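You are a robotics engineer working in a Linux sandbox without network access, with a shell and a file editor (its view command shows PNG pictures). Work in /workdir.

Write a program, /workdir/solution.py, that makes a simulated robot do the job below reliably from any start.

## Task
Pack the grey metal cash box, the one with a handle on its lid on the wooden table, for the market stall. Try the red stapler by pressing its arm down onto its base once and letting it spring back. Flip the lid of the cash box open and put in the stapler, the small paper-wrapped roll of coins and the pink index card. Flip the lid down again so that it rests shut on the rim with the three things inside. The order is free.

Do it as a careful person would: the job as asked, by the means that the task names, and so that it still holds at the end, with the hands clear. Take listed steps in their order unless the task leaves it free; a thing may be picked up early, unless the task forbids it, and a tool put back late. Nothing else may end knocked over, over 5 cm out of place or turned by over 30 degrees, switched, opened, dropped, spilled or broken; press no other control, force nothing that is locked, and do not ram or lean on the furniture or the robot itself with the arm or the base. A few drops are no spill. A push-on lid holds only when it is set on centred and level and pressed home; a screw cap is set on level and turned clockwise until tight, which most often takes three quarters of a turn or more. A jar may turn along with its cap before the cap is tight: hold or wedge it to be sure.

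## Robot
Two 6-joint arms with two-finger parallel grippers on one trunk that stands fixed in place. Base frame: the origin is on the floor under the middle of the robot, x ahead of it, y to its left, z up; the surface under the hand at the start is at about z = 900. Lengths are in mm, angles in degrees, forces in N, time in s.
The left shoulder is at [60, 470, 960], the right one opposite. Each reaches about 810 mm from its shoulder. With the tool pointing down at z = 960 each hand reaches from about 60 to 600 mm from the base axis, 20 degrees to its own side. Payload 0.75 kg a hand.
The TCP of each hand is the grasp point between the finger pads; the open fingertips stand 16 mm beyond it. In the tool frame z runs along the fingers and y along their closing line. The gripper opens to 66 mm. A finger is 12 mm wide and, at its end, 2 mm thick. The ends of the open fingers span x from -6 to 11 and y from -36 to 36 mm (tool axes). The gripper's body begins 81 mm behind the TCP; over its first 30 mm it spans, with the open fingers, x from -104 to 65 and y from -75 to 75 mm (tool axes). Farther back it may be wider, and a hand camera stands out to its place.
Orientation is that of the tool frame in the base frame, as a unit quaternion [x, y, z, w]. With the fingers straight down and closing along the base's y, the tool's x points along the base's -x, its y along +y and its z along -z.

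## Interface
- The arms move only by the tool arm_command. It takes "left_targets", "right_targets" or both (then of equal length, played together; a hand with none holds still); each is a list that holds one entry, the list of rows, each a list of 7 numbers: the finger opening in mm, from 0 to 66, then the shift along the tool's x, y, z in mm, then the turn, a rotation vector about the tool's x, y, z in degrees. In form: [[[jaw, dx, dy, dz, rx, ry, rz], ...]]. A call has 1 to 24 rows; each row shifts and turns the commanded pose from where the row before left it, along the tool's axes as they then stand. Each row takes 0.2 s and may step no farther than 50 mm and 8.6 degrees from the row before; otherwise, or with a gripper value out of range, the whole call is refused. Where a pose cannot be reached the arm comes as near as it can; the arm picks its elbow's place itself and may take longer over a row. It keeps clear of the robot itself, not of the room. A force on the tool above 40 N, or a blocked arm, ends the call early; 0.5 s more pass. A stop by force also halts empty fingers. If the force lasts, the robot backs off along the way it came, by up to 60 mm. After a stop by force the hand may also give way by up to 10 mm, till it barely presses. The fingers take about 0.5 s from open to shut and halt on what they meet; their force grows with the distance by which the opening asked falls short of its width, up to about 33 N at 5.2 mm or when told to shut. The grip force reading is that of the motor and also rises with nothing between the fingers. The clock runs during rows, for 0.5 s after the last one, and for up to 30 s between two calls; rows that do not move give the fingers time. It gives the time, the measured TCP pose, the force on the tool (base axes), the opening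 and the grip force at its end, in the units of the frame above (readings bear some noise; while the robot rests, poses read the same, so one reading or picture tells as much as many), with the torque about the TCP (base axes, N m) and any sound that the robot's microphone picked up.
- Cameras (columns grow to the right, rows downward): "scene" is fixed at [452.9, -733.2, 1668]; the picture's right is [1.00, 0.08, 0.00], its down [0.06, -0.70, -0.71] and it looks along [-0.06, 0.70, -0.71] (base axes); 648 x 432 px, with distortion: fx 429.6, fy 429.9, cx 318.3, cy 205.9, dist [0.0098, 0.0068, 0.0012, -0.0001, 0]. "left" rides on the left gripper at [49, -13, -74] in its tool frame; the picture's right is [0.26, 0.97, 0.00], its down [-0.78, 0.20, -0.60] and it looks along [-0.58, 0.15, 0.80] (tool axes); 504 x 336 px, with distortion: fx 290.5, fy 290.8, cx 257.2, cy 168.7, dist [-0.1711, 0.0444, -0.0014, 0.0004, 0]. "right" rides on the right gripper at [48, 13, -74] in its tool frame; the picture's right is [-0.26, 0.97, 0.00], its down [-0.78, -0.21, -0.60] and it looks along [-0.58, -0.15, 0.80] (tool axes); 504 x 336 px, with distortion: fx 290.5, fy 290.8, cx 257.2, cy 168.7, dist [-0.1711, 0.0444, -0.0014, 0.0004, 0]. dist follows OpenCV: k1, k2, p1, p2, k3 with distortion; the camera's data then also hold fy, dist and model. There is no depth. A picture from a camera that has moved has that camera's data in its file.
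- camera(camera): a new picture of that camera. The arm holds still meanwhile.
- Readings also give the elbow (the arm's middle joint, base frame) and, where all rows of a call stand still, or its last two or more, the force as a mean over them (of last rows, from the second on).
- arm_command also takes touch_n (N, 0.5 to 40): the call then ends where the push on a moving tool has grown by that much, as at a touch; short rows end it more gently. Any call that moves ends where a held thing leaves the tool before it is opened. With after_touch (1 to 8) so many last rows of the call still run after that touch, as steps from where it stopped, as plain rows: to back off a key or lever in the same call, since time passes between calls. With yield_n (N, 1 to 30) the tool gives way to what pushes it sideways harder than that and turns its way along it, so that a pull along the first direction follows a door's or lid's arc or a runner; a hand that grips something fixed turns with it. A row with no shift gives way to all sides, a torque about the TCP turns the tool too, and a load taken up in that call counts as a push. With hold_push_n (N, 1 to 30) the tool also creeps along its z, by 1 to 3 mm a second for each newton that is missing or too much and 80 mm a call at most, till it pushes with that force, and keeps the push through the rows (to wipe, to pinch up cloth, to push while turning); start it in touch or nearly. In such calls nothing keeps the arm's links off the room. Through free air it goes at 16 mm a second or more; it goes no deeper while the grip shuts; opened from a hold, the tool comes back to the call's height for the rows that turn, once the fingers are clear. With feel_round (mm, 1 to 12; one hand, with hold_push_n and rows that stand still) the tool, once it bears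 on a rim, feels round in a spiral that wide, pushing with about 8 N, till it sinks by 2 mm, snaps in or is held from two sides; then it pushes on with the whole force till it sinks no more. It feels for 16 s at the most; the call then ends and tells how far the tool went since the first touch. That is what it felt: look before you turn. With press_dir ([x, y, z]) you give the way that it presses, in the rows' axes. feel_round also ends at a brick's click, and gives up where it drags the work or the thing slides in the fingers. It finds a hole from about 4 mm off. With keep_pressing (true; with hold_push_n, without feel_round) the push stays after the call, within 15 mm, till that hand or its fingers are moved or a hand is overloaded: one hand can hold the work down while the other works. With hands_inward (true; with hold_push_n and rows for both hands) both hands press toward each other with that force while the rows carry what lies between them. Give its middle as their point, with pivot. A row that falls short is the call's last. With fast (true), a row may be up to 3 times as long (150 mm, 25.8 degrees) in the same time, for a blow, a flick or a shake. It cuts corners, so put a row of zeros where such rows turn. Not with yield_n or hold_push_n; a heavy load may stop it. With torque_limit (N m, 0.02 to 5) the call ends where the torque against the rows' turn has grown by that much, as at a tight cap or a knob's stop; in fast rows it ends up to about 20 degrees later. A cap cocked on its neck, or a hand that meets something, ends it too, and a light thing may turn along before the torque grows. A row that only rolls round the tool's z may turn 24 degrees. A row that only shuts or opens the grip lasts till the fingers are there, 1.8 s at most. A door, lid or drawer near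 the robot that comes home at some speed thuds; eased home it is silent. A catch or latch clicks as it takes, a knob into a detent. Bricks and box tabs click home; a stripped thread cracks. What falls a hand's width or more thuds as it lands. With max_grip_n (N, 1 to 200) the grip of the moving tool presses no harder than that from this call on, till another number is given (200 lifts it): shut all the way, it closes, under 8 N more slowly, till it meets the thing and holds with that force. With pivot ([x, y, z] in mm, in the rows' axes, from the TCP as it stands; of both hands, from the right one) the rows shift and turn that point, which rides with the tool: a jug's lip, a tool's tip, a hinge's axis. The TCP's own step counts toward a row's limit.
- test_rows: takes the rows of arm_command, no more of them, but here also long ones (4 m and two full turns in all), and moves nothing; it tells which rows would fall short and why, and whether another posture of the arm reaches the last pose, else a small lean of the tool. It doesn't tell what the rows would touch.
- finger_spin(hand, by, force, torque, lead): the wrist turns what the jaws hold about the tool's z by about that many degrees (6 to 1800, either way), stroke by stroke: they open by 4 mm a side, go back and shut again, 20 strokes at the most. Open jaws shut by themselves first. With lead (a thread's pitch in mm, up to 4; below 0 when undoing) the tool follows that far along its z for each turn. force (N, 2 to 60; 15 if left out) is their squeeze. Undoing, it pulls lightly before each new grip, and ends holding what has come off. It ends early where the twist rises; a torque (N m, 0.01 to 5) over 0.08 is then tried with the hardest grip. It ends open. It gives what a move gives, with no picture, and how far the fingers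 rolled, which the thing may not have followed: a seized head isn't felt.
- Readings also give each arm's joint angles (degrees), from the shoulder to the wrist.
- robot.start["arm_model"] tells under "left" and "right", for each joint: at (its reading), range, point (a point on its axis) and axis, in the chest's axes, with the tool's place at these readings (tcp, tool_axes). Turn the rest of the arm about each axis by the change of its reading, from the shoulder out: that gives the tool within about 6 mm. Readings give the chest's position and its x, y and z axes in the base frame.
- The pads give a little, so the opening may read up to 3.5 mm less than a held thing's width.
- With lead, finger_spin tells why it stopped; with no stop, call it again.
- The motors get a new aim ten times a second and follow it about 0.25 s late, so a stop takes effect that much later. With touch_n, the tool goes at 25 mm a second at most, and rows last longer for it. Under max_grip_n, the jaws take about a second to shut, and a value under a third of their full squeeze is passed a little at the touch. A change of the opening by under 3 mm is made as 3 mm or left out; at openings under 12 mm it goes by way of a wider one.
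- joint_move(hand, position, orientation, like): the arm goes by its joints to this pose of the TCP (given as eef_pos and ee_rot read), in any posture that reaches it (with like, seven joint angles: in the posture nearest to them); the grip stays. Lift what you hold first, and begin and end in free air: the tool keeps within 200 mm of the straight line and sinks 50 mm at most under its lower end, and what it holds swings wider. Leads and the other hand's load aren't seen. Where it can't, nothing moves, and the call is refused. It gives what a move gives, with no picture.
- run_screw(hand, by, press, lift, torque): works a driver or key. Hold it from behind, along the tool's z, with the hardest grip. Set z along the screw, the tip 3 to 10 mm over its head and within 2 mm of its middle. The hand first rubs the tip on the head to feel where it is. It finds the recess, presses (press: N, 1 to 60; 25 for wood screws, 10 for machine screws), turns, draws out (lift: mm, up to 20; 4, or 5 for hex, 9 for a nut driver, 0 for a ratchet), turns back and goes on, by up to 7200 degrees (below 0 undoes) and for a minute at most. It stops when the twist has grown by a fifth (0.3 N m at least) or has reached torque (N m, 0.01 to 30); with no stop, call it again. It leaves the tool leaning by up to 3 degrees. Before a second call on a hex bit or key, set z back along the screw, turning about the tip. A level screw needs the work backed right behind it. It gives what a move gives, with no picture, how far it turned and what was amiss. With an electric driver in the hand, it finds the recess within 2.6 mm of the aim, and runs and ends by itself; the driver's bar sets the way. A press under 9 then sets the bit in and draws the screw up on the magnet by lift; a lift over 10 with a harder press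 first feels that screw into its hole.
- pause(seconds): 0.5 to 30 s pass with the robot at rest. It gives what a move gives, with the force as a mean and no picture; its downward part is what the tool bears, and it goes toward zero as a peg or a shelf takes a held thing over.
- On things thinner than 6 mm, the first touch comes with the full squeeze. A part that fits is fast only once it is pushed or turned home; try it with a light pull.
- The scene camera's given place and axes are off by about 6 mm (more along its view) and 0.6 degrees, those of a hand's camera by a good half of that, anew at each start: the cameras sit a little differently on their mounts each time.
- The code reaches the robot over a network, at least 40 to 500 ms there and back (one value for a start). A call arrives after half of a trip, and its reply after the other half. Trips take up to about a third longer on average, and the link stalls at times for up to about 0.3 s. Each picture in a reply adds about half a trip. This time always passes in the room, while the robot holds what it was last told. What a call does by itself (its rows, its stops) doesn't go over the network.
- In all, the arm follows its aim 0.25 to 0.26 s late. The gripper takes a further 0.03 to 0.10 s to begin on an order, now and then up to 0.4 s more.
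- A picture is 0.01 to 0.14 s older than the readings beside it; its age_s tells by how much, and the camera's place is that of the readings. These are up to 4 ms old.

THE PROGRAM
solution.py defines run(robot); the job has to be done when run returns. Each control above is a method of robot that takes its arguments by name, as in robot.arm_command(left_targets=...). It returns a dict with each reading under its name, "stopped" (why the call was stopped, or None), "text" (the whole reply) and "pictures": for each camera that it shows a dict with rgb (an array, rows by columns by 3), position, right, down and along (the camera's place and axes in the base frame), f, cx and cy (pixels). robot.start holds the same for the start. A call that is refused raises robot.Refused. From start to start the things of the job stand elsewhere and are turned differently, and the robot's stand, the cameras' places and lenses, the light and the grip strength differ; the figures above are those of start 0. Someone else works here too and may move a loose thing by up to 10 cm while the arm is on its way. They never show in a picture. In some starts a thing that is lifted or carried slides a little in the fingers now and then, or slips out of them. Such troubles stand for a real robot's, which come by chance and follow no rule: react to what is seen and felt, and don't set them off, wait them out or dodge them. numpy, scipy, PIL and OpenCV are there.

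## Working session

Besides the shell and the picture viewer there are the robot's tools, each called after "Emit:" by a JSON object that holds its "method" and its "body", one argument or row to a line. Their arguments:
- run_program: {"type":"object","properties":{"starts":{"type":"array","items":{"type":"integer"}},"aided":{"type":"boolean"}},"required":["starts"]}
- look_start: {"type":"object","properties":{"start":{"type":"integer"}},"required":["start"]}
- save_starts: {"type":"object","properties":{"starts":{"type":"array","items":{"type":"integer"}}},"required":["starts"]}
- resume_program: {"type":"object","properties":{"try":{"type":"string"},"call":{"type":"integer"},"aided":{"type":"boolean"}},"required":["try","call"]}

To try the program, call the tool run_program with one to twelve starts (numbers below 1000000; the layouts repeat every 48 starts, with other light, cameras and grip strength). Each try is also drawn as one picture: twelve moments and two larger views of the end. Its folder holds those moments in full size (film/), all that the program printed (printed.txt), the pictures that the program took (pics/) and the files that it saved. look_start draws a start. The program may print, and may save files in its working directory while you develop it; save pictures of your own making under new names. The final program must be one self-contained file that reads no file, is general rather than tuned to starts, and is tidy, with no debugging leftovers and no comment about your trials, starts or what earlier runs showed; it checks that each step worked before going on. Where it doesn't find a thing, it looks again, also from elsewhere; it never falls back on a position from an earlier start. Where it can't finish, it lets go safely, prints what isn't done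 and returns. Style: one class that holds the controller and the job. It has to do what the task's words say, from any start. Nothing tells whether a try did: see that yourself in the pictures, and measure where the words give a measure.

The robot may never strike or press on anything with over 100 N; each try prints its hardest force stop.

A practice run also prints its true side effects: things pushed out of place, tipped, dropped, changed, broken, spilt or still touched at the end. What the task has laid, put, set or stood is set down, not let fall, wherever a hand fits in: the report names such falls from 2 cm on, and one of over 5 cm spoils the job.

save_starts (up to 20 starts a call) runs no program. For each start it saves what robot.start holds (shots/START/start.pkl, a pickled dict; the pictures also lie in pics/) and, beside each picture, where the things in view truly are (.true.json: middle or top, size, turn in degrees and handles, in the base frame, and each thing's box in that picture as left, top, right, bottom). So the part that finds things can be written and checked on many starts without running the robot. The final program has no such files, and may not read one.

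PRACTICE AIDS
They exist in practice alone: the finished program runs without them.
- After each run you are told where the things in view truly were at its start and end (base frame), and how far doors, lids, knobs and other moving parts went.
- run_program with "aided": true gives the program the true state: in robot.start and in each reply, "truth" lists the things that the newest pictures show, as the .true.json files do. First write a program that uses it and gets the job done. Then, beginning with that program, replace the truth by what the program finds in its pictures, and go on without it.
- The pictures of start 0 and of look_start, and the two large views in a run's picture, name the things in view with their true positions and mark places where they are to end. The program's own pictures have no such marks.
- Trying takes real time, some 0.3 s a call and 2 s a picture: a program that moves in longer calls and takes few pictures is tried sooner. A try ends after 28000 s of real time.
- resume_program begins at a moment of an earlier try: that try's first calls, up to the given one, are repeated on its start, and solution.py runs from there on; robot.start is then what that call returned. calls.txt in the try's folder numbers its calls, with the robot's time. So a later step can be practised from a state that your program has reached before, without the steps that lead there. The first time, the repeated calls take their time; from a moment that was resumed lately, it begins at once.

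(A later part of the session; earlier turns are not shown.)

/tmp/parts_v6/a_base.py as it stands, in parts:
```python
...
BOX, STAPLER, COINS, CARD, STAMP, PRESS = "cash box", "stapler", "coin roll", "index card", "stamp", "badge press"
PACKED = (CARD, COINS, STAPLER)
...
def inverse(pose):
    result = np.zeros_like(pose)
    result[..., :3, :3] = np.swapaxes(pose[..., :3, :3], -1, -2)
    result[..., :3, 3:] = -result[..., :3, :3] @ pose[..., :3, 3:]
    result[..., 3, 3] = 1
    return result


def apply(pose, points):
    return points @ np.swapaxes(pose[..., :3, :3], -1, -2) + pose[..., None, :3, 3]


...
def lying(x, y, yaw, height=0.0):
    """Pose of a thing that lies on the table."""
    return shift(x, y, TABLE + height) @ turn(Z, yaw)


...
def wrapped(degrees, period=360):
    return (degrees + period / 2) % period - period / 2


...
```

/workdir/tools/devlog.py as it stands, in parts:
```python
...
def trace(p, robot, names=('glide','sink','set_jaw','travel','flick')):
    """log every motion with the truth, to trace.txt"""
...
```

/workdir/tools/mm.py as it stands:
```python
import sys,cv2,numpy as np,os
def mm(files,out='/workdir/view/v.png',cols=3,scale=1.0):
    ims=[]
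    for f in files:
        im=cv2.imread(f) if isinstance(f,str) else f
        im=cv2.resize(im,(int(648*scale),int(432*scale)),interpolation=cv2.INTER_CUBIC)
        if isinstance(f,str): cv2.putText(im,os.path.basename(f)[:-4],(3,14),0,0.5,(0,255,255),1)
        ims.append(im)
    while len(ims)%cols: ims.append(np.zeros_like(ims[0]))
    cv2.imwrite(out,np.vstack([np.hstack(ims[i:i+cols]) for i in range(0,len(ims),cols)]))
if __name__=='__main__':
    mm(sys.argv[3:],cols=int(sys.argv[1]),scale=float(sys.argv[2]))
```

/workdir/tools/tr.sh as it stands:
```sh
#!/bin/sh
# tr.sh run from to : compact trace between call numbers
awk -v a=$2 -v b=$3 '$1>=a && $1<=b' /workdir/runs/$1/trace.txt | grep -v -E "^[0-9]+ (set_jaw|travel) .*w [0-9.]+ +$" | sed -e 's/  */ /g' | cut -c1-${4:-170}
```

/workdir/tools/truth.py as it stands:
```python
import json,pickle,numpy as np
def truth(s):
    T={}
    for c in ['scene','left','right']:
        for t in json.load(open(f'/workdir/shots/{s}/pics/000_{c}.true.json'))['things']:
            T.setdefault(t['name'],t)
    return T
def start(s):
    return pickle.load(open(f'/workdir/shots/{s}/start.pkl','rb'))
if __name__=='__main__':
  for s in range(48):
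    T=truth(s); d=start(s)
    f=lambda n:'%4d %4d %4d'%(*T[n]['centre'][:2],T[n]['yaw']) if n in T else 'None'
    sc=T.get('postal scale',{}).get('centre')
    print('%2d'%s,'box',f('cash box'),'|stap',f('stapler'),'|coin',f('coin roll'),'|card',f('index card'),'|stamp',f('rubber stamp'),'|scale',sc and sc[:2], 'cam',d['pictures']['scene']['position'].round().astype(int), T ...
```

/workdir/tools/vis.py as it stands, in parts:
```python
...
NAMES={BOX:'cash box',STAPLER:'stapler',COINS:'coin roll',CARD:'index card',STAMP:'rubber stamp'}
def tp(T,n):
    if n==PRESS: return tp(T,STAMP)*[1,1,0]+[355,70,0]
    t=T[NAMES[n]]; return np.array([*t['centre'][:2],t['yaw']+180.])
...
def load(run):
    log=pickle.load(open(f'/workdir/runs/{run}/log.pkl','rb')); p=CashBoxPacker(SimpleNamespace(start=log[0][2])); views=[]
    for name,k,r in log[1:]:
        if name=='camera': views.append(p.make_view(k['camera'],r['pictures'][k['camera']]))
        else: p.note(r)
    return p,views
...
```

Emit:
{"method": "run_program", "body": {
  "starts": [64,67,68,69,71,74,75,76,77,78,79,80],
  "aided": true
}}

```text
start 64: the program ran to its end; ended at 547 s after 275 calls; force stops 0; side effects: none; picture: runs/041_start64/film.png
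truly, at the start (base frame, mm): stapler arm middle [331.0, -25.0, 941.0], turned to -0.0 degrees (shut 0.0, open 9.0); cash box lid middle [573.0, -194.0, 976.0], turned to -0.0 degrees (shut 0.0, open 105.0); stapler middle [331.0, -24.0, 916.0], turned -80.0 degrees; cash box middle [573.0, -196.0, 926.0], turned -174.0 degrees; coin roll middle [331.0, -316.0, 912.0], turned 98.0 degrees; index card middle [388.0, 156.0, 901.0], turned 101.0 degrees; rubber stamp middle [350.0, -478.0, 939.0], turned 90.0 degrees
truly, at the end (base frame, mm): stapler arm middle [559.0, -176.0, 946.0], turned to -0.0 degrees (shut 0.0, open 9.0); cash box lid middle [570.0, -198.0, 976.0], turned to -0.0 degrees (shut 0.0, open 105.0); stapler middle [560.0, -178.0, 921.0], turned 172.0 degrees; cash box middle [570.0, -200.0, 926.0], turned -173.0 degrees; index card middle [552.0, -229.0, 905.0], turned -3.0 degrees; rubber stamp middle [350.0, -478.0, 939.0], turned 90.0 degrees
truly, parts that move: stapler arm turns from 0 (shut) to 9 (open) degrees: -0 at the start, -0 to 9 on the way, -0 at the end; cash box lid turns from 0 (shut) to 105 (open) degrees: -0 at the start, -0 to 105 on the way, -0 at the end; hand vacuum power button slides from 0 (shut) to 2 (open) mm: -0 at the start, -0 to -0 on the way, -0 at the end; badge press ram slides from 0 (shut) to 75 (open) mm: -0 at the start, -0 to -0 on the way, 0 at the end; binding punch punch lever turns from 0 (shut) to 70 (open) degrees: -0 at the start, -0 to -0 on the way, -0 at the end; badge press hand lever turns from 0 (shut) to 85 (open) degrees: -0 at the start, -0 to -0 on the way, -0 at the end; safe two key slides from 0 (shut) to 2 (open) mm: -0 at the start, -0 to -0 on the way, -0 at the end
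Could not yet put the stapler in: the hand has met something.
Could not yet put the stapler in: the stapler has been moved.
calls 276 t 547 cpu 45

start 67: the program ran to its end; ended at 550 s after 312 calls; force stops 0; side effects: none; picture: runs/041_start67/film.png
truly, at the start (base frame, mm): stapler arm middle [376.0, 114.0, 941.0], turned to -0.0 degrees (shut 0.0, open 9.0); cash box lid middle [535.0, -168.0, 976.0], turned to -0.0 degrees (shut 0.0, open 105.0); stapler middle [377.0, 114.0, 916.0], turned 166.0 degrees; cash box middle [533.0, -168.0, 926.0], turned 95.0 degrees; coin roll middle [374.0, -149.0, 912.0], turned -136.0 degrees; index card middle [343.0, 278.0, 901.0], turned 6.0 degrees; rubber stamp middle [350.0, -380.0, 939.0], turned 90.0 degrees; postal scale middle [420.0, -610.0, 909.0], turned -90.0 degrees; postal scale tare button middle [334.0, -665.0, 919.0], slid to -0.0 (shut 0.0, open 2.0); microwave door middle [6.0, -708.0, 1001.0], turned to 0.0 degrees (shut 0.0, open 100.0); badge press ram middle [705.0, -310.0, 1046.0], slid to -0.0 (shut 0.0, open 75.0)
truly, at the end (base frame, mm): cash box lid middle [534.0, -161.0, 976.0], turned to -0.0 degrees (shut 0.0, open 105.0); cash box middle [532.0, -161.0, 926.0], turned 97.0 degrees; index card middle [534.0, -166.0, 905.0], turned 80.0 degrees; rubber stamp middle [350.0, -380.0, 939.0], turned 90.0 degrees; postal scale middle [420.0, -610.0, 909.0], turned -90.0 degrees; postal scale tare button middle [334.0, -665.0, 919.0], slid to -0.0 (shut 0.0, open 2.0); microwave door middle [6.0, -708.0, 1001.0], turned to 0.0 degrees (shut 0.0, open 100.0); badge press ram middle [705.0, -310.0, 1046.0], slid to -0.0 (shut 0.0, open 75.0)
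truly, parts that move: stapler arm turns from 0 (shut) to 9 (open) degrees: -0 at the start, -0 to 9 on the way, -0 at the end; cash box lid turns from 0 (shut) to 105 (open) degrees: -0 at the start, -0 to 105 on the way, -0 at the end; postal scale tare button slides from 0 (shut) to 2 (open) mm: -0 at the start, -0 to -0 on the way, -0 at the end; microwave door turns from 0 (shut) to 100 (open) degrees: 0 at the start, 0 to 0 on the way, 0 at the end; badge press ram slides from 0 (shut) to 75 (open) mm: -0 at the start, -0 to -0 on the way, -0 at the end; binding punch punch lever turns from 0 (shut) to 70 (open) degrees: -0 at the start, -0 to -0 on the way, -0 at the end; badge press hand lever turns from 0 (shut) to 85 (open) degrees: -0 at the start, -0 to -0 on the way, -0 at the end; safe three key slides from 0 (shut) to 2 (open) mm: -0 at the start, -0 to -0 on the way, -0 at the end
calls 313 t 550 cpu 49

start 68: the program ran to its end; ended at 553 s after 270 calls; force stops 1, the hardest at 43 N; side effects: none; picture: runs/041_start68/film.png
truly, at the start (base frame, mm): stapler arm middle [387.0, 203.0, 941.0], turned to -0.0 degrees (shut 0.0, open 9.0); cash box lid middle [501.0, -77.0, 976.0], turned to -0.0 degrees (shut 0.0, open 105.0); stapler middle [386.0, 203.0, 916.0], turned -10.0 degrees; cash box middle [503.0, -76.0, 926.0], turned -62.0 degrees; coin roll middle [321.0, -112.0, 912.0], turned 48.0 degrees; index card middle [355.0, 314.0, 901.0], turned 157.0 degrees; rubber stamp middle [350.0, -274.0, 939.0], turned 90.0 degrees; postal scale middle [420.0, -610.0, 909.0], turned -90.0 degrees; postal scale tare button middle [334.0, -665.0, 919.0], slid to -0.0 (shut 0.0, open 2.0); microwave door middle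 [6.0, -708.0, 1001.0], turned to 0.0 degrees (shut 0.0, open 100.0)
truly, at the end (base frame, mm): cash box lid middle [495.0, -81.0, 976.0], turned to -0.0 degrees (shut 0.0, open 105.0); cash box middle [497.0, -80.0, 926.0], turned -62.0 degrees; postal scale middle [420.0, -610.0, 909.0], turned -90.0 degrees; postal scale tare button middle [334.0, -665.0, 919.0], slid to -0.0 (shut 0.0, open 2.0); rubber stamp middle [350.0, -274.0, 939.0], turned 90.0 degrees; microwave door middle [6.0, -708.0, 1001.0], turned to 0.0 degrees (shut 0.0, open 100.0)
truly, parts that move: stapler arm turns from 0 (shut) to 9 (open) degrees: -0 at the start, -0 to 9 on the way, -0 at the end; cash box lid turns from 0 (shut) to 105 (open) degrees: -0 at the start, -0 to 105 on the way, -0 at the end; postal scale tare button slides from 0 (shut) to 2 (open) mm: -0 at the start, -0 to -0 on the way, -0 at the end; microwave door turns from 0 (shut) to 100 (open) degrees: 0 at the start, 0 to 0 on the way, 0 at the end; binding punch punch lever turns from 0 (shut) to 70 (open) degrees: -0 at the start, -0 to -0 on the way, -0 at the end; badge press ram slides from 0 (shut) to 75 (open) mm: -0 at the start, -0 to -0 on the way, -0 at the end; badge press hand lever turns from 0 (shut) to 85 (open) degrees: -0 at the start, -0 to -0 on the way, -0 at the end; safe two key slides from 0 (shut) to 2 (open) mm: -0 at the start, -0 to -0 on the way, -0 at the end
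Could not yet try the stapler: the stapler does not show where it was.
Could not yet try the stapler: the stapler has been moved.
calls 271 t 552 cpu 46

start 69: the program ran to its end; ended at 510 s after 252 calls; force stops 0; side effects: none; picture: runs/041_start69/film.png
truly, at the start (base frame, mm): stapler arm middle [390.0, -7.0, 941.0], turned to -0.0 degrees (shut 0.0, open 9.0); cash box lid middle [556.0, -211.0, 976.0], turned to -0.0 degrees (shut 0.0, open 105.0); stapler middle [389.0, -8.0, 916.0], turned 27.0 degrees; cash box middle [556.0, -213.0, 926.0], turned -176.0 degrees; coin roll middle [311.0, -271.0, 912.0], turned -106.0 degrees; index card middle [340.0, 125.0, 901.0], turned 77.0 degrees; rubber stamp middle [350.0, -481.0, 939.0], turned 90.0 degrees
truly, at the end (base frame, mm): stapler arm middle [542.0, -193.0, 946.0], turned to -0.0 degrees (shut 0.0, open 9.0); cash box lid middle [555.0, -219.0, 976.0], turned to -0.0 degrees (shut 0.0, open 105.0); stapler middle [541.0, -196.0, 921.0], turned 21.0 degrees; cash box middle [556.0, -221.0, 926.0], turned -176.0 degrees; index card middle [588.0, -237.0, 906.0], turned 9.0 degrees; rubber stamp middle [350.0, -481.0, 939.0], turned 90.0 degrees
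truly, parts that move: stapler arm turns from 0 (shut) to 9 (open) degrees: -0 at the start, -0 to 9 on the way, -0 at the end; cash box lid turns from 0 (shut) to 105 (open) degrees: -0 at the start, -0 to 105 on the way, -0 at the end; badge press ram slides from 0 (shut) to 75 (open) mm: -0 at the start, -0 to -0 on the way, -0 at the end; badge press hand lever turns from 0 (shut) to 85 (open) degrees: -0 at the start, -0 to -0 on the way, -0 at the end; binding punch punch lever turns from 0 (shut) to 70 (open) degrees: -0 at the start, -0 to -0 on the way, -0 at the end; safe one key slides from 0 (shut) to 2 (open) mm: -0 at the start, -0 to -0 on the way, -0 at the end; safe two key slides from 0 (shut) to 2 (open) mm: -0 at the start, -0 to -0 on the way, -0 at the end
Could not yet open the lid: the lid fell shut again.
calls 253 t 509 cpu 39

start 71: the program ran to its end; ended at 516 s after 267 calls; force stops 0; side effects: none; picture: runs/041_start71/film.png
truly, at the start (base frame, mm): stapler arm middle [361.0, -134.0, 941.0], turned to -0.0 degrees (shut 0.0, open 9.0); cash box lid middle [603.0, -230.0, 976.0], turned to -0.0 degrees (shut 0.0, open 105.0); stapler middle [360.0, -134.0, 916.0], turned -20.0 degrees; cash box middle [603.0, -232.0, 926.0], turned 175.0 degrees; coin roll middle [383.0, -332.0, 912.0], turned 73.0 degrees; index card middle [379.0, 188.0, 901.0], turned -91.0 degrees; rubber stamp middle [350.0, -480.0, 939.0], turned 90.0 degrees
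truly, at the end (base frame, mm): cash box lid middle [606.0, -231.0, 976.0], turned to -0.0 degrees (shut 0.0, open 105.0); cash box middle [605.0, -233.0, 926.0], turned 175.0 degrees; index card middle [614.0, -263.0, 905.0], turned 168.0 degrees; rubber stamp middle [350.0, -480.0, 939.0], turned 90.0 degrees
truly, parts that move: stapler arm turns from 0 (shut) to 9 (open) degrees: -0 at the start, -0 to 9 on the way, -0 at the end; cash box lid turns from 0 (shut) to 105 (open) degrees: -0 at the start, -0 to 105 on the way, -0 at the end; badge press ram slides from 0 (shut) to 75 (open) mm: -0 at the start, -0 to -0 on the way, 0 at the end; badge press hand lever turns from 0 (shut) to 85 (open) degrees: -0 at the start, -0 to -0 on the way, -0 at the end; binding punch punch lever turns from 0 (shut) to 70 (open) degrees: -0 at the start, -0 to -0 on the way, -0 at the end; postal scale tare button slides from 0 (shut) to 2 (open) mm: -0 at the start, -0 to -0 on the way, -0 at the end
Could not yet open the lid: the lid fell shut again.
calls 268 t 515 cpu 44

start 74: the program ran to its end; ended at 664 s after 355 calls; force stops 0; side effects: none; picture: runs/041_start74/film.png
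truly, at the start (base frame, mm): stapler arm middle [433.0, 72.0, 941.0], turned to -0.0 degrees (shut 0.0, open 9.0); cash box lid middle [624.0, -173.0, 976.0], turned to -0.0 degrees (shut 0.0, open 105.0); stapler middle [433.0, 73.0, 916.0], turned -76.0 degrees; cash box middle [626.0, -173.0, 926.0], turned -87.0 degrees; coin roll middle [479.0, -249.0, 912.0], turned 69.0 degrees; index card middle [525.0, 286.0, 901.0], turned 93.0 degrees; rubber stamp middle [450.0, -380.0, 939.0], turned 90.0 degrees; microwave door middle [106.0, -708.0, 1001.0], turned to 0.0 degrees (shut 0.0, open 100.0); postal scale middle [520.0, -610.0, 909.0], turned -90.0 degrees
truly, at the end (base frame, mm): cash box lid middle [622.0, -175.0, 976.0], turned to -0.0 degrees (shut 0.0, open 105.0); cash box middle [624.0, -175.0, 926.0], turned -88.0 degrees; index card middle [621.0, -201.0, 905.0], turned 103.0 degrees; rubber stamp middle [450.0, -380.0, 939.0], turned 90.0 degrees; microwave door middle [106.0, -708.0, 1001.0], turned to 0.0 degrees (shut 0.0, open 100.0); postal scale middle [520.0, -610.0, 909.0], turned -90.0 degrees
truly, parts that move: stapler arm turns from 0 (shut) to 9 (open) degrees: -0 at the start, -0 to 9 on the way, -0 at the end; cash box lid turns from 0 (shut) to 105 (open) degrees: -0 at the start, -0 to 105 on the way, -0 at the end; microwave door turns from 0 (shut) to 100 (open) degrees: 0 at the start, 0 to 0 on the way, 0 at the end; postal scale tare button slides from 0 (shut) to 2 (open) mm: -0 at the start, -0 to -0 on the way, -0 at the end; badge press ram slides from 0 (shut) to 75 (open) mm: -0 at the start, -0 to -0 on the way, -0 at the end; badge press hand lever turns from 0 (shut) to 85 (open) degrees: -0 at the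 start, -0 to -0 on the way, -0 at the end; binding punch punch lever turns from 0 (shut) to 70 (open) degrees: -0 at the start, -0 to -0 on the way, -0 at the end; safe one key slides from 0 (shut) to 2 (open) mm: -0 at the start, -0 to -0 on the way, -0 at the end
Could not yet open the lid: the lid did not come up.
Could not yet open the lid: the lid fell shut again.
Could not yet put the index card in: the index card has slipped from the fingers.
calls 356 t 663 cpu 66

start 75: the program ran to its end; ended at 540 s after 301 calls; force stops 0; side effects: none; picture: runs/041_start75/film.png
truly, at the start (base frame, mm): stapler arm middle [404.0, 32.0, 941.0], turned to -0.0 degrees (shut 0.0, open 9.0); cash box lid middle [575.0, -101.0, 976.0], turned to -0.0 degrees (shut 0.0, open 105.0); stapler middle [403.0, 33.0, 916.0], turned -63.0 degrees; cash box middle [577.0, -101.0, 926.0], turned -77.0 degrees; coin roll middle [366.0, -122.0, 912.0], turned -144.0 degrees; index card middle [445.0, 198.0, 901.0], turned -48.0 degrees; rubber stamp middle [400.0, -331.0, 939.0], turned 90.0 degrees; postal scale tare button middle [384.0, -715.0, 919.0], slid to -0.0 (shut 0.0, open 2.0); postal scale middle [470.0, -660.0, 909.0], turned -90.0 degrees; microwave door middle [56.0, -758.0, 1001.0], turned to 0.0 degrees (shut 0.0, open 100.0)
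truly, at the end (base frame, mm): cash box lid middle [573.0, -101.0, 976.0], turned to -0.0 degrees (shut 0.0, open 105.0); stapler middle [565.0, -132.0, 922.0], turned -103.0 degrees; cash box middle [575.0, -101.0, 926.0], turned -79.0 degrees; index card middle [600.0, -135.0, 905.0], turned -82.0 degrees; rubber stamp middle [400.0, -331.0, 939.0], turned 90.0 degrees; postal scale tare button middle [384.0, -715.0, 919.0], slid to -0.0 (shut 0.0, open 2.0); postal scale middle [470.0, -660.0, 909.0], turned -90.0 degrees; microwave door middle [56.0, -758.0, 1001.0], turned to 0.0 degrees (shut 0.0, open 100.0)
truly, parts that move: stapler arm turns from 0 (shut) to 9 (open) degrees: -0 at the start, -0 to 9 on the way, -0 at the end; cash box lid turns from 0 (shut) to 105 (open) degrees: -0 at the start, -0 to 105 on the way, -0 at the end; postal scale tare button slides from 0 (shut) to 2 (open) mm: -0 at the start, -0 to -0 on the way, -0 at the end; microwave door turns from 0 (shut) to 100 (open) degrees: 0 at the start, 0 to 0 on the way, 0 at the end; safe three key slides from 0 (shut) to 2 (open) mm: -0 at the start, -0 to -0 on the way, -0 at the end; safe two key slides from 0 (shut) to 2 (open) mm: -0 at the start, -0 to -0 on the way, -0 at the end; safe one key slides from 0 (shut) to 2 (open) mm: -0 at the start, -0 to -0 on the way, -0 at the end; badge press ram slides from 0 (shut) to 75 (open) mm: -0 at the start, -0 to -0 on the way, -0 at the end
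calls 302 t 540 cpu 52

start 76: the program ran to its end; ended at 568 s after 298 calls; force stops 0; side effects: none; picture: runs/041_start76/film.png
truly, at the start (base frame, mm): stapler arm middle [471.0, 134.0, 941.0], turned to -0.0 degrees (shut 0.0, open 9.0); cash box lid middle [538.0, -72.0, 976.0], turned to -0.0 degrees (shut 0.0, open 105.0); stapler middle [470.0, 134.0, 916.0], turned 0.0 degrees; cash box middle [538.0, -70.0, 926.0], turned 12.0 degrees; coin roll middle [497.0, -265.0, 912.0], turned 48.0 degrees; index card middle [462.0, 225.0, 901.0], turned 10.0 degrees; rubber stamp middle [400.0, -316.0, 939.0], turned 90.0 degrees; postal scale tare button middle [384.0, -715.0, 919.0], slid to -0.0 (shut 0.0, open 2.0); postal scale middle [470.0, -660.0, 909.0], turned -90.0 degrees; microwave door middle [56.0, -758.0, 1001.0], turned to 0.0 degrees (shut 0.0, open 100.0)
truly, at the end (base frame, mm): cash box lid middle [536.0, -59.0, 976.0], turned to -0.0 degrees (shut 0.0, open 105.0); cash box middle [536.0, -57.0, 926.0], turned 11.0 degrees; coin roll middle [489.0, -33.0, 918.0], turned 19.0 degrees; index card middle [554.0, -62.0, 907.0], turned -14.0 degrees; rubber stamp middle [400.0, -316.0, 939.0], turned 90.0 degrees; postal scale tare button middle [384.0, -715.0, 919.0], slid to -0.0 (shut 0.0, open 2.0); postal scale middle [470.0, -660.0, 909.0], turned -90.0 degrees; microwave door middle [56.0, -758.0, 1001.0], turned to 0.0 degrees (shut 0.0, open 100.0)
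truly, parts that move: stapler arm turns from 0 (shut) to 9 (open) degrees: -0 at the start, -0 to 9 on the way, -0 at the end; cash box lid turns from 0 (shut) to 105 (open) degrees: -0 at the start, -0 to 105 on the way, -0 at the end; postal scale tare button slides from 0 (shut) to 2 (open) mm: -0 at the start, -0 to -0 on the way, -0 at the end; microwave door turns from 0 (shut) to 100 (open) degrees: 0 at the start, 0 to 0 on the way, 0 at the end; badge press ram slides from 0 (shut) to 75 (open) mm: -0 at the start, -0 to -0 on the way, -0 at the end; binding punch punch lever turns from 0 (shut) to 70 (open) degrees: -0 at the start, -0 to -0 on the way, -0 at the end; badge press hand lever turns from 0 (shut) to 85 (open) degrees: -0 at the start, -0 to -0 on the way, -0 at the end; safe three key slides from 0 (shut) to 2 (open) mm: -0 at the start, -0 to -0 on the way, -0 at the end
Could not yet open the lid: the stapler does not show where it was.
Could not yet open the lid: the stapler has been moved.
calls 299 t 567 cpu 71

start 77: the program ran to its end; ended at 378 s after 203 calls; force stops 0; side effects: none; picture: runs/041_start77/film.png
truly, at the start (base frame, mm): stapler arm middle [390.0, 169.0, 941.0], turned to -0.0 degrees (shut 0.0, open 9.0); cash box lid middle [532.0, -126.0, 976.0], turned to -0.0 degrees (shut 0.0, open 105.0); stapler middle [391.0, 168.0, 916.0], turned 143.0 degrees; cash box middle [534.0, -126.0, 926.0], turned -90.0 degrees; coin roll middle [354.0, -83.0, 912.0], turned 95.0 degrees; index card middle [421.0, 334.0, 901.0], turned -126.0 degrees; postal scale tare button middle [384.0, -665.0, 919.0], slid to -0.0 (shut 0.0, open 2.0); rubber stamp middle [400.0, -271.0, 939.0], turned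 90.0 degrees; postal scale middle [470.0, -610.0, 909.0], turned -90.0 degrees; microwave door middle [56.0, -708.0, 1001.0], turned to 0.0 degrees (shut 0.0, open 100.0)
truly, at the end (base frame, mm): cash box lid middle [548.0, -124.0, 976.0], turned to -0.0 degrees (shut 0.0, open 105.0); cash box middle [550.0, -124.0, 926.0], turned -88.0 degrees; index card middle [551.0, -95.0, 906.0], turned 137.0 degrees; postal scale tare button middle [384.0, -665.0, 919.0], slid to -0.0 (shut 0.0, open 2.0); rubber stamp middle [400.0, -271.0, 939.0], turned 90.0 degrees; postal scale middle [470.0, -610.0, 909.0], turned -90.0 degrees; microwave door middle [56.0, -708.0, 1001.0], turned to 0.0 degrees (shut 0.0, open 100.0)
truly, parts that move: stapler arm turns from 0 (shut) to 9 (open) degrees: -0 at the start, -0 to 9 on the way, -0 at the end; cash box lid turns from 0 (shut) to 105 (open) degrees: -0 at the start, -0 to 105 on the way, -0 at the end; postal scale tare button slides from 0 (shut) to 2 (open) mm: -0 at the start, -0 to -0 on the way, -0 at the end; microwave door turns from 0 (shut) to 100 (open) degrees: 0 at the start, 0 to 0 on the way, 0 at the end; badge press ram slides from 0 (shut) to 75 (open) mm: -0 at the start, -0 to -0 on the way, -0 at the end; badge press hand lever turns from 0 (shut) to 85 (open) degrees: -0 at the start, -0 to -0 on the way, -0 at the end; safe three key slides from 0 (shut) to 2 (open) mm: -0 at the start, -0 to -0 on the way, -0 at the end
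calls 204 t 377 cpu 37

start 78: the program ran to its end; ended at 444 s after 253 calls; force stops 0; side effects: none; picture: runs/041_start78/film.png
truly, at the start (base frame, mm): stapler arm middle [448.0, 33.0, 941.0], turned to -0.0 degrees (shut 0.0, open 9.0); cash box lid middle [473.0, -132.0, 976.0], turned to -0.0 degrees (shut 0.0, open 105.0); stapler middle [447.0, 32.0, 916.0], turned 28.0 degrees; cash box middle [473.0, -134.0, 926.0], turned -179.0 degrees; coin roll middle [482.0, -281.0, 912.0], turned 157.0 degrees; index card middle [409.0, 234.0, 901.0], turned 160.0 degrees; rubber stamp middle [400.0, -430.0, 939.0], turned 90.0 degrees; postal scale tare button middle [384.0, -715.0, 919.0], slid to -0.0 (shut 0.0, open 2.0); postal scale middle [470.0, -660.0, 909.0], turned -90.0 degrees; microwave door middle [56.0, -758.0, 1001.0], turned to 0.0 degrees (shut 0.0, open 100.0)
truly, at the end (base frame, mm): stapler arm middle [503.0, -113.0, 947.0], turned to -0.0 degrees (shut 0.0, open 9.0); cash box lid middle [480.0, -132.0, 976.0], turned to -0.0 degrees (shut 0.0, open 105.0); stapler middle [501.0, -114.0, 922.0], turned 5.0 degrees; cash box middle [480.0, -134.0, 926.0], turned -179.0 degrees; index card middle [454.0, -153.0, 905.0], turned 19.0 degrees; rubber stamp middle [400.0, -430.0, 939.0], turned 90.0 degrees; postal scale tare button middle [384.0, -715.0, 919.0], slid to -0.0 (shut 0.0, open 2.0); postal scale middle [470.0, -660.0, 909.0], turned -90.0 degrees; microwave door middle [56.0, -758.0, 1001.0], turned to 0.0 degrees (shut 0.0, open 100.0)
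truly, parts that move: stapler arm turns from 0 (shut) to 9 (open) degrees: -0 at the start, -0 to 9 on the way, -0 at the end; cash box lid turns from 0 (shut) to 105 (open) degrees: -0 at the start, -0 to 105 on the way, -0 at the end; postal scale tare button slides from 0 (shut) to 2 (open) mm: -0 at the start, -0 to -0 on the way, -0 at the end; microwave door turns from 0 (shut) to 100 (open) degrees: 0 at the start, 0 to 0 on the way, 0 at the end; binding punch punch lever turns from 0 (shut) to 70 (open) degrees: -0 at the start, -0 to -0 on the way, -0 at the end; badge press ram slides from 0 (shut) to 75 (open) mm: -0 at the start, -0 to -0 on the way, -0 at the end; badge press hand lever turns from 0 (shut) to 85 (open) degrees: -0 at the start, -0 to -0 on the way, -0 at the end; safe one key slides from 0 (shut) to 2 (open) mm: -0 at the start, -0 to -0 on the way, -0 at the end
calls 254 t 444 cpu 40

start 79: the program ran to its end; ended at 536 s after 286 calls; force stops 0; side effects: none; picture: runs/041_start79/film.png
truly, at the start (base frame, mm): stapler arm middle [351.0, -30.0, 941.0], turned to -0.0 degrees (shut 0.0, open 9.0); cash box lid middle [524.0, -134.0, 976.0], turned to -0.0 degrees (shut 0.0, open 105.0); stapler middle [352.0, -29.0, 916.0], turned -128.0 degrees; cash box middle [522.0, -134.0, 926.0], turned 91.0 degrees; coin roll middle [316.0, -183.0, 912.0], turned -151.0 degrees; index card middle [361.0, 319.0, 901.0], turned -148.0 degrees; rubber stamp middle [350.0, -380.0, 939.0], turned 90.0 degrees; postal scale middle [420.0, -610.0, 909.0], turned -90.0 degrees; postal scale tare button middle [334.0, -665.0, 919.0], slid to -0.0 (shut 0.0, open 2.0); microwave door middle [6.0, -708.0, 1001.0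], turned to 0.0 degrees (shut 0.0, open 100.0); badge press ram middle [705.0, -310.0, 1046.0], slid to -0.0 (shut 0.0, open 75.0)
truly, at the end (base frame, mm): cash box lid middle [520.0, -128.0, 976.0], turned to -0.0 degrees (shut 0.0, open 105.0); cash box middle [518.0, -128.0, 926.0], turned 92.0 degrees; index card middle [521.0, -145.0, 905.0], turned -101.0 degrees; rubber stamp middle [350.0, -380.0, 939.0], turned 90.0 degrees; postal scale middle [420.0, -610.0, 909.0], turned -90.0 degrees; postal scale tare button middle [334.0, -665.0, 919.0], slid to -0.0 (shut 0.0, open 2.0); badge press ram middle [705.0, -310.0, 1046.0], slid to -0.0 (shut 0.0, open 75.0)
truly, parts that move: stapler arm turns from 0 (shut) to 9 (open) degrees: -0 at the start, -0 to 9 on the way, -0 at the end; cash box lid turns from 0 (shut) to 105 (open) degrees: -0 at the start, -0 to 105 on the way, -0 at the end; postal scale tare button slides from 0 (shut) to 2 (open) mm: -0 at the start, -0 to -0 on the way, -0 at the end; microwave door turns from 0 (shut) to 100 (open) degrees: 0 at the start, 0 to 0 on the way, 0 at the end; badge press ram slides from 0 (shut) to 75 (open) mm: -0 at the start, -0 to -0 on the way, -0 at the end; badge press hand lever turns from 0 (shut) to 85 (open) degrees: -0 at the start, -0 to -0 on the way, -0 at the end; safe three key slides from 0 (shut) to 2 (open) mm: -0 at the start, -0 to -0 on the way, -0 at the end; safe two key slides from 0 (shut) to 2 (open) mm: -0 at the start, -0 to -0 on the way, -0 at the end
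calls 287 t 535 cpu 44

start 80: the program ran to its end; ended at 399 s after 216 calls; force stops 0; side effects: none; picture: runs/041_start80/film.png
truly, at the start (base frame, mm): stapler arm middle [364.0, 146.0, 941.0], turned to -0.0 degrees (shut 0.0, open 9.0); cash box lid middle [547.0, -52.0, 976.0], turned to -0.0 degrees (shut 0.0, open 105.0); stapler middle [363.0, 146.0, 916.0], turned -10.0 degrees; cash box middle [547.0, -50.0, 926.0], turned 11.0 degrees; coin roll middle [392.0, -229.0, 912.0], turned 111.0 degrees; index card middle [407.0, 305.0, 901.0], turned -34.0 degrees; rubber stamp middle [350.0, -330.0, 939.0], turned 90.0 degrees; postal scale tare button middle [334.0, -615.0, 919.0], slid to -0.0 (shut 0.0, open 2.0); postal scale middle [420.0, -560.0, 909.0], turned -90.0 degrees; outgoing parcel middle [450.0, -800.0, 934.0], turned 90.0 degrees
truly, at the end (base frame, mm): stapler arm middle [510.0, -67.0, 947.0], turned to -0.0 degrees (shut 0.0, open 9.0); cash box lid middle [546.0, -41.0, 976.0], turned to -0.0 degrees (shut 0.0, open 105.0); stapler middle [511.0, -65.0, 922.0], turned -150.0 degrees; cash box middle [545.0, -39.0, 926.0], turned 10.0 degrees; index card middle [531.0, -24.0, 905.0], turned -13.0 degrees; rubber stamp middle [350.0, -330.0, 939.0], turned 90.0 degrees; postal scale tare button middle [334.0, -615.0, 919.0], slid to -0.0 (shut 0.0, open 2.0); postal scale middle [420.0, -560.0, 909.0], turned -90.0 degrees; microwave door middle [6.0, -658.0, 1001.0], turned to 0.0 degrees (shut 0.0, open 100.0); outgoing parcel middle [450.0, -800.0, 934.0], turned 90.0 degrees
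truly, parts that move: stapler arm turns from 0 (shut) to 9 (open) degrees: -0 at the start, -0 to 9 on the way, -0 at the end; cash box lid turns from 0 (shut) to 105 (open) degrees: -0 at the start, -0 to 105 on the way, -0 at the end; postal scale tare button slides from 0 (shut) to 2 (open) mm: -0 at the start, -0 to -0 on the way, -0 at the end; binding punch punch lever turns from 0 (shut) to 70 (open) degrees: -0 at the start, -0 to -0 on the way, -0 at the end; badge press ram slides from 0 (shut) to 75 (open) mm: -0 at the start, -0 to -0 on the way, -0 at the end; badge press hand lever turns from 0 (shut) to 85 (open) degrees: -0 at the start, -0 to -0 on the way, -0 at the end; safe three key slides from 0 (shut) to 2 (open) mm: -0 at the start, -0 to -0 on the way, -0 at the end; safe two key slides from 0 (shut) to 2 (open) mm: -0 at the start, -0 to -0 on the way, -0 at the end
calls 217 t 398 cpu 42
```

```bash
cd /workdir/tools; cp -r /workdir/parts /workdir/parts_v6; cat > judge.py <<'E'
"""what the logged truth says about each try of a run"""
from vis import *
import os,re
for run in sorted((r for r in os.listdir('/workdir/runs') if r[:3] in sys.argv[1].split(',')),key=lambda r:(r[:3],int(r[9:]))):
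    log=pickle.load(open(f'/workdir/runs/{run}/log.pkl','rb')); T={}; peaks=[]; up=False; inside={}; ev=[]; b0=None; stamp=None
    steps=[(int(l.split()[0]),l.split()[2]) for l in open(f'/workdir/runs/{run}/trace.txt') if '>>' in l]
    for i,(n,k,r) in enumerate(log):
        new={t['name']:t for t in r.get('truth',[])}; T.update(new); st=([s for c,s in steps if c<i] or [''])[-1]
        if r.get('heard') and 'thud' in str(r['heard']) and st!='try_stapler': ev.append('thud@%d(%s)'%(i,st))
        if r.get('stopped'): ev.append('stop@%d(%s:%s)'%(i,st,' '.join(re.findall(r'\d+ N|blocked|left the',r['stopped']))))
        if not T: continue
        a=T['stapler arm']['now']
        if a>1 and not up: peaks.append(0)
        up=a>1
        if up: peaks[-1]=max(peaks[-1],a)
        if b0 is None: b0=tp(T,BOX); stamp=tp(T,STAMP)
        for m in PACKED:
            if NAMES[m] in new: t=new[NAMES[m]]; inside[m]=np.r_[apply(inverse(lying(*tp(T,BOX))),np.array([t['centre']]))[0],t.get('tilt',0)].astype(int)
    if T: print(run[9:].rjust(3),'press',peaks,'lid',T['cash box lid']['now'],'box',wrapped(tp(T,BOX)-b0).astype(int),'stamp %.0f'%abs(tp(T,STAMP)-stamp).max(),*[m[:4]+str(v) for m,v in inside.items()],*ev,'HOME' if any(s=='press_home' for c,s in steps) else '')
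    else: print(run[9:].rjust(3),*ev,'HOME' if any(s=='press_home' for c,s in steps) else '')
E
OMP_NUM_THREADS=1 python3 judge.py 041 | sed 's/  */ /g'
```

```text
 64 press [9.0, 3.4] lid -0.0 box [-3 -4 1] stamp 0 inde[-21 -26 5 0] coin[-63 -22 19 0] stap[-7 23 21 3] 
 67 press [9.0] lid -0.0 box [-1 7 2] stamp 0 inde[5 1 5 0] coin[ 31 -23 19 0] stap[24 24 22 0] 
 68 press [9.0] lid -0.0 box [-6 -4 0] stamp 0 inde[ 33 -26 5 0] coin[-55 25 16 0] stap[42 6 22 0] stop@54(try_stapler:43 N) 
 69 press [9.0] lid -0.0 box [ 0 -8 0] stamp 0 inde[ 30 -18 6 1] coin[-61 -38 18 2] stap[-13 25 21 5] 
 71 press [9.0] lid -0.0 box [ 2 -1 0] stamp 0 inde[ 11 -29 5 0] coin[-66 -18 18 2] stap[-26 23 22 3] 
 74 press [9.0] lid -0.0 box [-2 -2 -1] stamp 0 inde[-25 3 5 0] coin[-70 -34 19 0] stap[-46 11 22 0] 
 75 press [9.0] lid -0.0 box [-2 0 -2] stamp 0 inde[-38 -18 5 0] coin[-69 -24 19 0] stap[-28 15 22 3] 
 76 press [9.0] lid -0.0 box [-2 13 -1] stamp 0 inde[-16 8 7 2] coin[ 41 -32 18 2] stap[31 16 23 2] 
 77 press [9.0] lid -0.0 box [16 2 2] stamp 0 inde[28 -2 6 1] coin[-68 -45 16 0] stap[-39 3 22 1] 
 78 press [9.0] lid -0.0 box [7 0 0] stamp 0 inde[-26 -18 5 0] coin[-59 -29 19 0] stap[21 19 22 2] 
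 79 press [9.0] lid -0.0 box [-4 6 1] stamp 0 inde[17 2 5 0] coin[ 5 -27 19 0] stap[28 24 22 0] 
 80 press [9.0, 1.2] lid -0.0 box [-2 11 -1] stamp 0 inde[ 11 -17 5 0] coin[ 47 -37 19 0] stap[37 19 22 2] 
```

View /workdir/runs/041_start74/film.png

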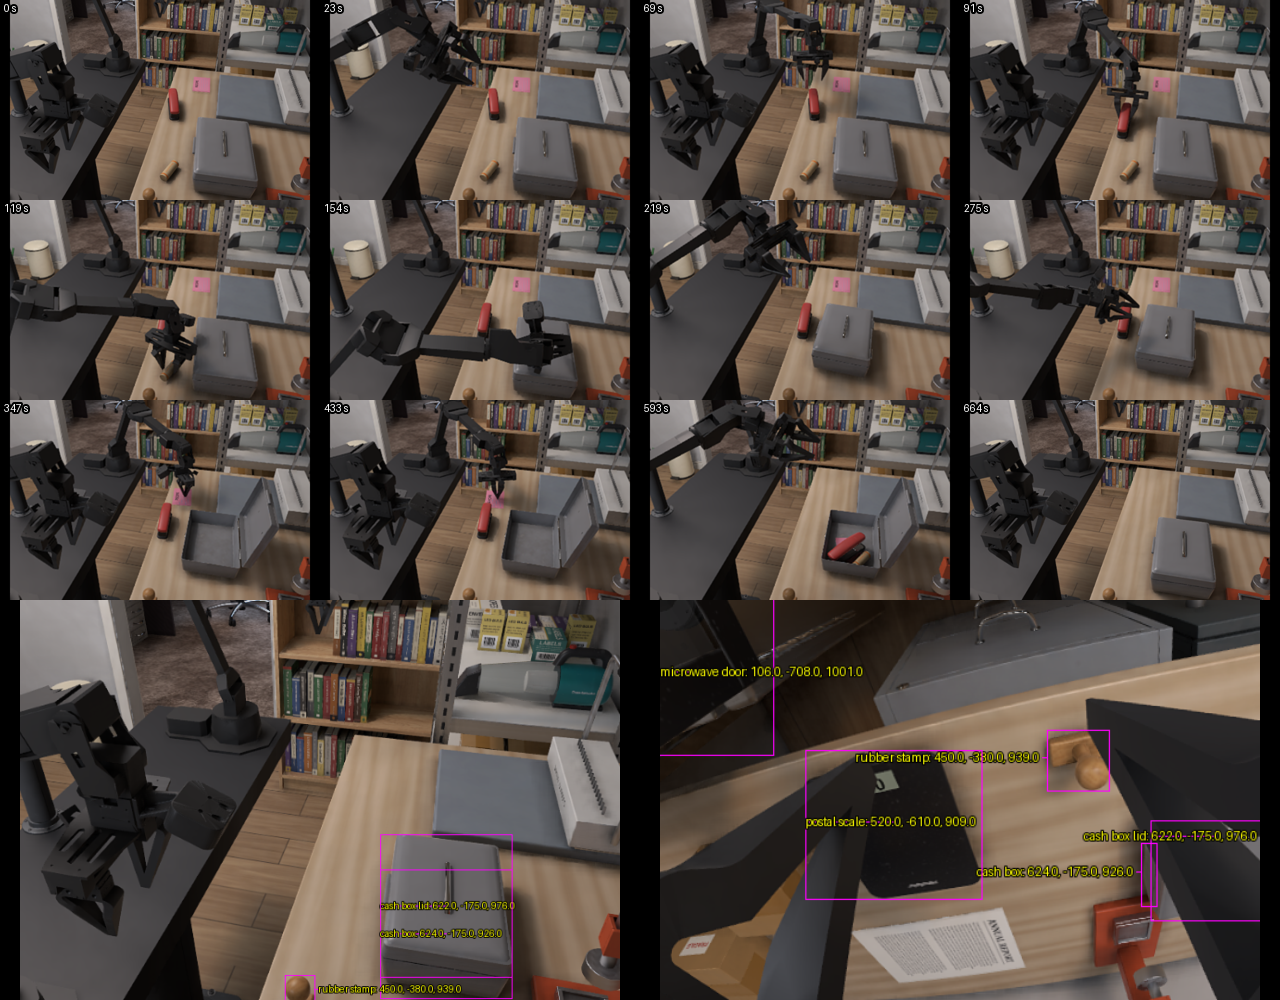

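```bash
cd /workdir/tools && for s in 64 74; do n=$(grep SETBACK /workdir/runs/041_start$s/trace.txt | grep -E "met|slipped" | head -1 | cut -d' ' -f1); echo == $s; sh tr.sh 041_start$s $((n-9)) $((n+14)) 150; done; echo == 68; sh tr.sh 041_start68 46 56 150; OMP_NUM_THREADS=1 python3 t_hook.py 041; OMP_NUM_THREADS=1 python3 t_person.py 041
```

```text
== 64
169 glide r [334 -26 964] e [0 1 2] F [3 4 7] el74 w 56.2 
172 see r None False cash[2.1 3.6 0.2] lid 105.0
173 glide r [333 -20 939] e [1 0 0] F [2 3 7] el76 w 56.2 
175 glide r [ 332 -20 1006] e [ 0 0 -3] F [ -1 -1 -11] el66 w 33.5 stap[329,-13,977,-81,57] 
175 >> put t=348 cpu=35 real=480
176 travel r [ 529 -208 1014] e [-13 24 1] F [-8 9 -9] el66 w 33.5 cash[598,-285,926,-127,0] stap[535,-201,986,-141,62] coin[577,-350,919,50,0] inde[6
177 see r None False cash[-30.9 47.6 -3.8] lid 105.0
178 glide r [ 540 -213 996] e [-2 18 39] F [ 2 14 36] el73 w 32.8 cash[599,-285,926,-127,0] stap[536,-204,973,-148,64] coin[578,-350,919,49,0] inde[60
178 sink r [ 540 -213 996] e [-2 18 39] F [ 2 14 36] el73 w 32.8 
178 << SETBACK put the hand has met something
178 << SETBACK pack the hand has met something
178 >> recover t=354 cpu=35 real=495
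178 >> put t=354 cpu=35 real=495
179 travel r [ 332 -20 1000] e [ -1 -1 -10] F [ -1 0 -11] el67 w 31.2 stap[324,-32,973,-79,41] 
180 see r None False cash[-31.9 47.6 -3.8] lid 105.0
181 glide r [323 -4 978] e [-9 15 24] F [ 7 25 26] el73 w 31.2 stap[318,-22,949,-77,30] 
181 sink r [323 -4 978] e [-9 15 24] F [ 7 25 26] el73 w 31.2 
181 << SETBACK put the hand has met something
182 glide r [322 -10 944] e [-1 -6 -9] F [14 18 0] el78 w 31.2 stap[320,-43,922,-77,14] 
186 glide r [320 -4 939] e [-3 0 -2] F [ 5 6 15] el78 w 31.2 stap[318,-39,920,-77,14] arm1.4 
187 glide r [320 -4 937] e [-3 0 0] F [ 4 8 16] el79 w 31.2 arm2.2 
188 glide r [320 -3 937] e [-3 1 3] F [ 3 4 18] el79 w 31.2 arm2.5 
189 glide r [320 -3 936] e [-3 1 4] F [ 3 6 20] el79 w 30.8 arm3.4 
189 sink r [320 -3 936] e [-3 1 4] F [ 3 6 20] el79 w 30.8 
190 set_jaw r [320 -5 925] e [-3 -1 -6] F [ 5 7 11] el80 w 44.5 stap[317,-40,916,-80,0] arm-0.0 
191 set_jaw r [323 -6 926] e [-1 -1 -6] F [0 0 7] el80 w 59.7 stap[315,-40,916,-79,0] 
192 glide r [326 -26 959] e [ 1 -5 -4] F [ 7 12 -4] el80 w 60.5 stap[315,-41,916,-78,1] 
192 >> inspect t=377 cpu=36 real=532
== 74
188 see l index card True inde[-0.7 -9. -0.8] cash[-4.4 -9.5 -0.4] lid 105.0
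190 see l None False cash[-4.5 -9.5 -0.5] lid 105.0
192 glide l [363 206 927] e [ 0 -1 1] F [-7 7 2] el145 w 55.9 
193 see l None False cash[-4.5 -9.5 -0.5] lid 105.0
194 glide l [374 186 917] e [0 0 0] F [-8 7 4] el141 w 55.9 
195 set_jaw l [375 185 917] e [ 1 -1 1] F [-7 6 4] el141 w 2.2 inde[414,127,907,97,5] 
196 glide l [ 411 188 1006] e [1 1 0] F [ 1 1 -10] el130 w 0.5 inde[448,133,982,96,18] 
196 << SETBACK take the index card has slipped from the fingers
196 << SETBACK pack the index card has slipped from the fingers
196 >> recover t=379 cpu=47 real=604
197 set_jaw l [ 411 187 1006] e [2 1 0] F [-2 0 -8] el130 w 12.7 inde[443,139,901,96,0] 
199 glide l [ 393 220 1018] e [ 0 0 -3] F [12 -7 -3] el134 w 28.6 
199 >> inspect t=384 cpu=47 real=610
202 see r cash box True cash[-2.3 -8.6 -1.1] lid 105.0
202 lid_shows_shut False true lid 105.0
202 >> pack index card t=392 cpu=47 real=621
202 >> drag_card t=392 cpu=49 real=623
206 see l index card True inde[ 0.5 -9. -0.1] cash[-2.2 -9.2 -1. ] lid 105.0
208 see l None False cash[-2.2 -9.2 -1. ] lid 105.0
== 68
47 see l None False cash[0. 3.4 1.1] lid 0.0
48 glide l [326 183 972] e [ 0 -1 2] F [ 2 -3 13] el96 w 14.4 arm0.3 
49 glide l [325 184 967] e [-1 0 5] F [ 2 -2 17] el97 w 14.4 arm3.2 
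50 glide l [324 185 963] e [-1 0 7] F [ 0 1 21] el98 w 14.4 arm4.9 
51 glide l [323 185 959] e [-2 1 9] F [-2 3 24] el99 w 14.4 stap[370,156,916,-32,0] arm7.0 
52 glide l [323 185 957] e [-2 1 13] F [-6 7 25] el99 w 14.4 arm8.3 
53 glide l [323 185 955] e [-2 1 17] F [-3 4 38] el100 w 14.4 arm9.0 thud 
54 glide l [323 185 962] e [0 0 0] F [-4 5 8] el100 w 14.4 arm5.9 stopped in row 2 (left hand): the force on the tool passed i
55 glide l [ 325 183 1007] e [ 0 -1 1] F [ 0 0 -9] el92 w 14.4 arm-0.0 
55 >> open_lid t=111 cpu=12 real=164
55 >> slide_box [460. -64. 98.] t=111 cpu=20 real=172
041 64 x  -3 az  4  | 65 r163 h24 d-81 | 61 r150 h23 d-51 | 14 r155 h-3 d15 |  4 r162 h-4 d27 | -0 r202 h12 d31 | -0 r222 h28 d31
041 67 x   4 az -2  | 69 r164 h13 d-75 | 62 r154 h18 d-46 | 14 r161 h-3 d18 |  4 r170 h-2 d30 | -0 r206 h11 d34 | -0 r226 h27 d34
041 68 x  -9 az  8  | 70 r168 h14 d-84 | 61 r152 h23 d-50 | 14 r161 h-1 d14 |  6 r160 h-3 d23 | -0 r198 h16 d29 | -0 r218 h30 d29
041 69 x  -4 az  2  | 71 r164 h12 d-80 | 61 r151 h21 d-47 | 13 r159 h-4 d18 |  5 r165 h-3 d27 | -0 r203 h14 d32 | -0 r225 h28 d32
041 71 x  -4 az  4  | 69 r164 h13 d-80 | 62 r153 h19 d-48 | 15 r158 h-3 d17 |  4 r167 h-3 d29 | -0 r205 h15 d34 | -0 r226 h30 d34
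041 74 x -46 az 13  | 69 r160 h15 d-85 | 60 r150 h19 d-44 | 14 r165 h-5 d20 |  6 r167 h-5 d30 | -0 r205 h15 d36 | -0 r225 h29 d36
041 75 x  -4 az -1  | 70 r164 h12 d-80 | 60 r153 h19 d-46 | 14 r160 h-1 d17 |  4 r167 h-1 d28 | -0 r205 h15 d32 | -0 r225 h29 d32
041 76 x  15 az -6  | 69 r160 h12 d-80 | 63 r154 h12 d-47 | 14 r164 h-5 d18 |  4 r169 h-4 d30 | -0 r207 h15 d34 | -0 r226 h32 d34
041 77 x -16 az  9  | 70 r162 h12 d-83 | 61 r151 h18 d-46 | 14 r162 h-4 d16 |  6 r165 h-5 d26 | -0 r203 h18 d31 | -0 r224 h32 d32
041 78 x   3 az  2  | 69 r165 h13 d-76 | 61 r153 h19 d-46 | 13 r162 h-4 d24 |  5 r167 h-4 d34 | -0 r205 h13 d39 | -0 r226 h26 d39
041 79 x   2 az -5  | 70 r163 h12 d-75 | 61 r152 h18 d-44 | 14 r161 h-4 d20 |  5 r170 h-3 d30 | -0 r208 h17 d35 | -0 r228 h31 d35
041 80 x  30 az-15  | 70 r160 h12 d-85 | 63 r152 h15 d-49 | 14 r159 h-6 d17 |  6 r163 h-7 d25 | -0 r204 h14 d31 | -0 r225 h29 d32
041 64 176 cash  [ 565 -241 -131] -> [ 33 -44] 4 hand 228 put
041 64 176 coin  [ 539 -304   47] -> [ 38 -46] 3 hand 338 put
041 64 176 index [ 570 -275   39] -> [ 35 -44] 4 hand 321 put
041 64 264 stapl [ 575 -279 -143] -> [-21  39] 0 hand 34 slide_box [
041 64 264 coin  [ 577 -350   49] -> [-21  38] 0 hand 69 slide_box [
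041 64 264 index [ 606 -320   42] -> [-21  38] 0 hand 89 slide_box [
041 64 265 stapl [ 554 -240 -143] -> [ 7 66] -31 hand 35 slide_box [
041 64 265 coin  [ 556 -312   49] -> [-31  75] -31 hand 70 slide_box [
041 64 265 index [ 585 -282   42] -> [-19  56] -31 hand 90 slide_box [
041 67 301 coin  [ 448 -148 -158] -> [  1 -34] 33 hand 72 slide_box [
041 67 304 stapl [ 518 -183   91] -> [35  2] 2 hand 35 slide_box [
041 67 304 coin  [ 471 -194  -82] -> [36  1] 2 hand 65 slide_box [
041 67 304 index [ 494 -166   78] -> [35  1] 2 hand 90 slide_box [
041 68 24 stapl [386 203 -10] -> [-17 -47] -22 hand 50 try_stapler
041 69 242 stapl [ 520 -235   62] -> [16 26] -31 hand 40 slide_box [
041 69 242 coin  [ 532 -316   49] -> [-28  32] -31 hand 77 slide_box [
041 71 257 stapl [ 551 -266 -153] -> [10 30] -31 hand 39 slide_box [
041 71 257 coin  [ 554 -325 -152] -> [-35  49] -51 hand 76 slide_box [
041 74 93 cash  [ 626 -173  -87] -> [-62   1] -15 hand 28 slide_box [
041 74 347 stapl [ 582 -157 -130] -> [ 22 -46] 1 hand 48 slide_box [
041 74 347 cash  [ 592 -110  -89] -> [ 22 -46] 1 hand 24 slide_box [
041 74 347 coin  [ 628 -179   61] -> [ 23 -46] 0 hand 85 slide_box [
041 74 347 index [ 589 -136  102] -> [ 22 -46] 1 hand 104 slide_box [
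041 75 293 stapl [ 521 -164 -103] -> [41 30] -1 hand 41 slide_box [
041 75 293 coin  [ 568 -196   82] -> [41 30] -1 hand 75 slide_box [
041 75 293 index [ 555 -166  -81] -> [42 30] -1 hand 97 slide_box [
041 76 66 stapl [ 381   86 -104] -> [77 14] 30 hand 78 take stapler
041 78 243 stapl [ 485 -171   55] -> [14 45] -30 hand 42 slide_box [
041 78 243 coin  [ 473 -265 -175] -> [-32  65] -31 hand 90 slide_box [
041 78 243 index [ 485 -231   69] -> [-16  53] -30 hand 98 slide_box [
041 78 244 coin  [ 441 -200  154] -> [-22  32] -19 hand 88 slide_box [
041 79 275 stapl [ 446 -161 -175] -> [ 21 -29] 32 hand 53 slide_box [
041 79 275 coin  [ 446 -105  169] -> [ -8 -37] 32 hand 76 slide_box [
041 79 275 index [ 448 -137 -168] -> [  8 -31] 31 hand 102 slide_box [
041 79 277 stapl [ 485 -170 -110] -> [53 14] 2 hand 38 slide_box [
041 79 278 coin  [ 437 -139 -124] -> [49  5] 1 hand 66 slide_box [
041 79 278 index [ 468 -150 -101] -> [49  6] 0 hand 92 slide_box [
```

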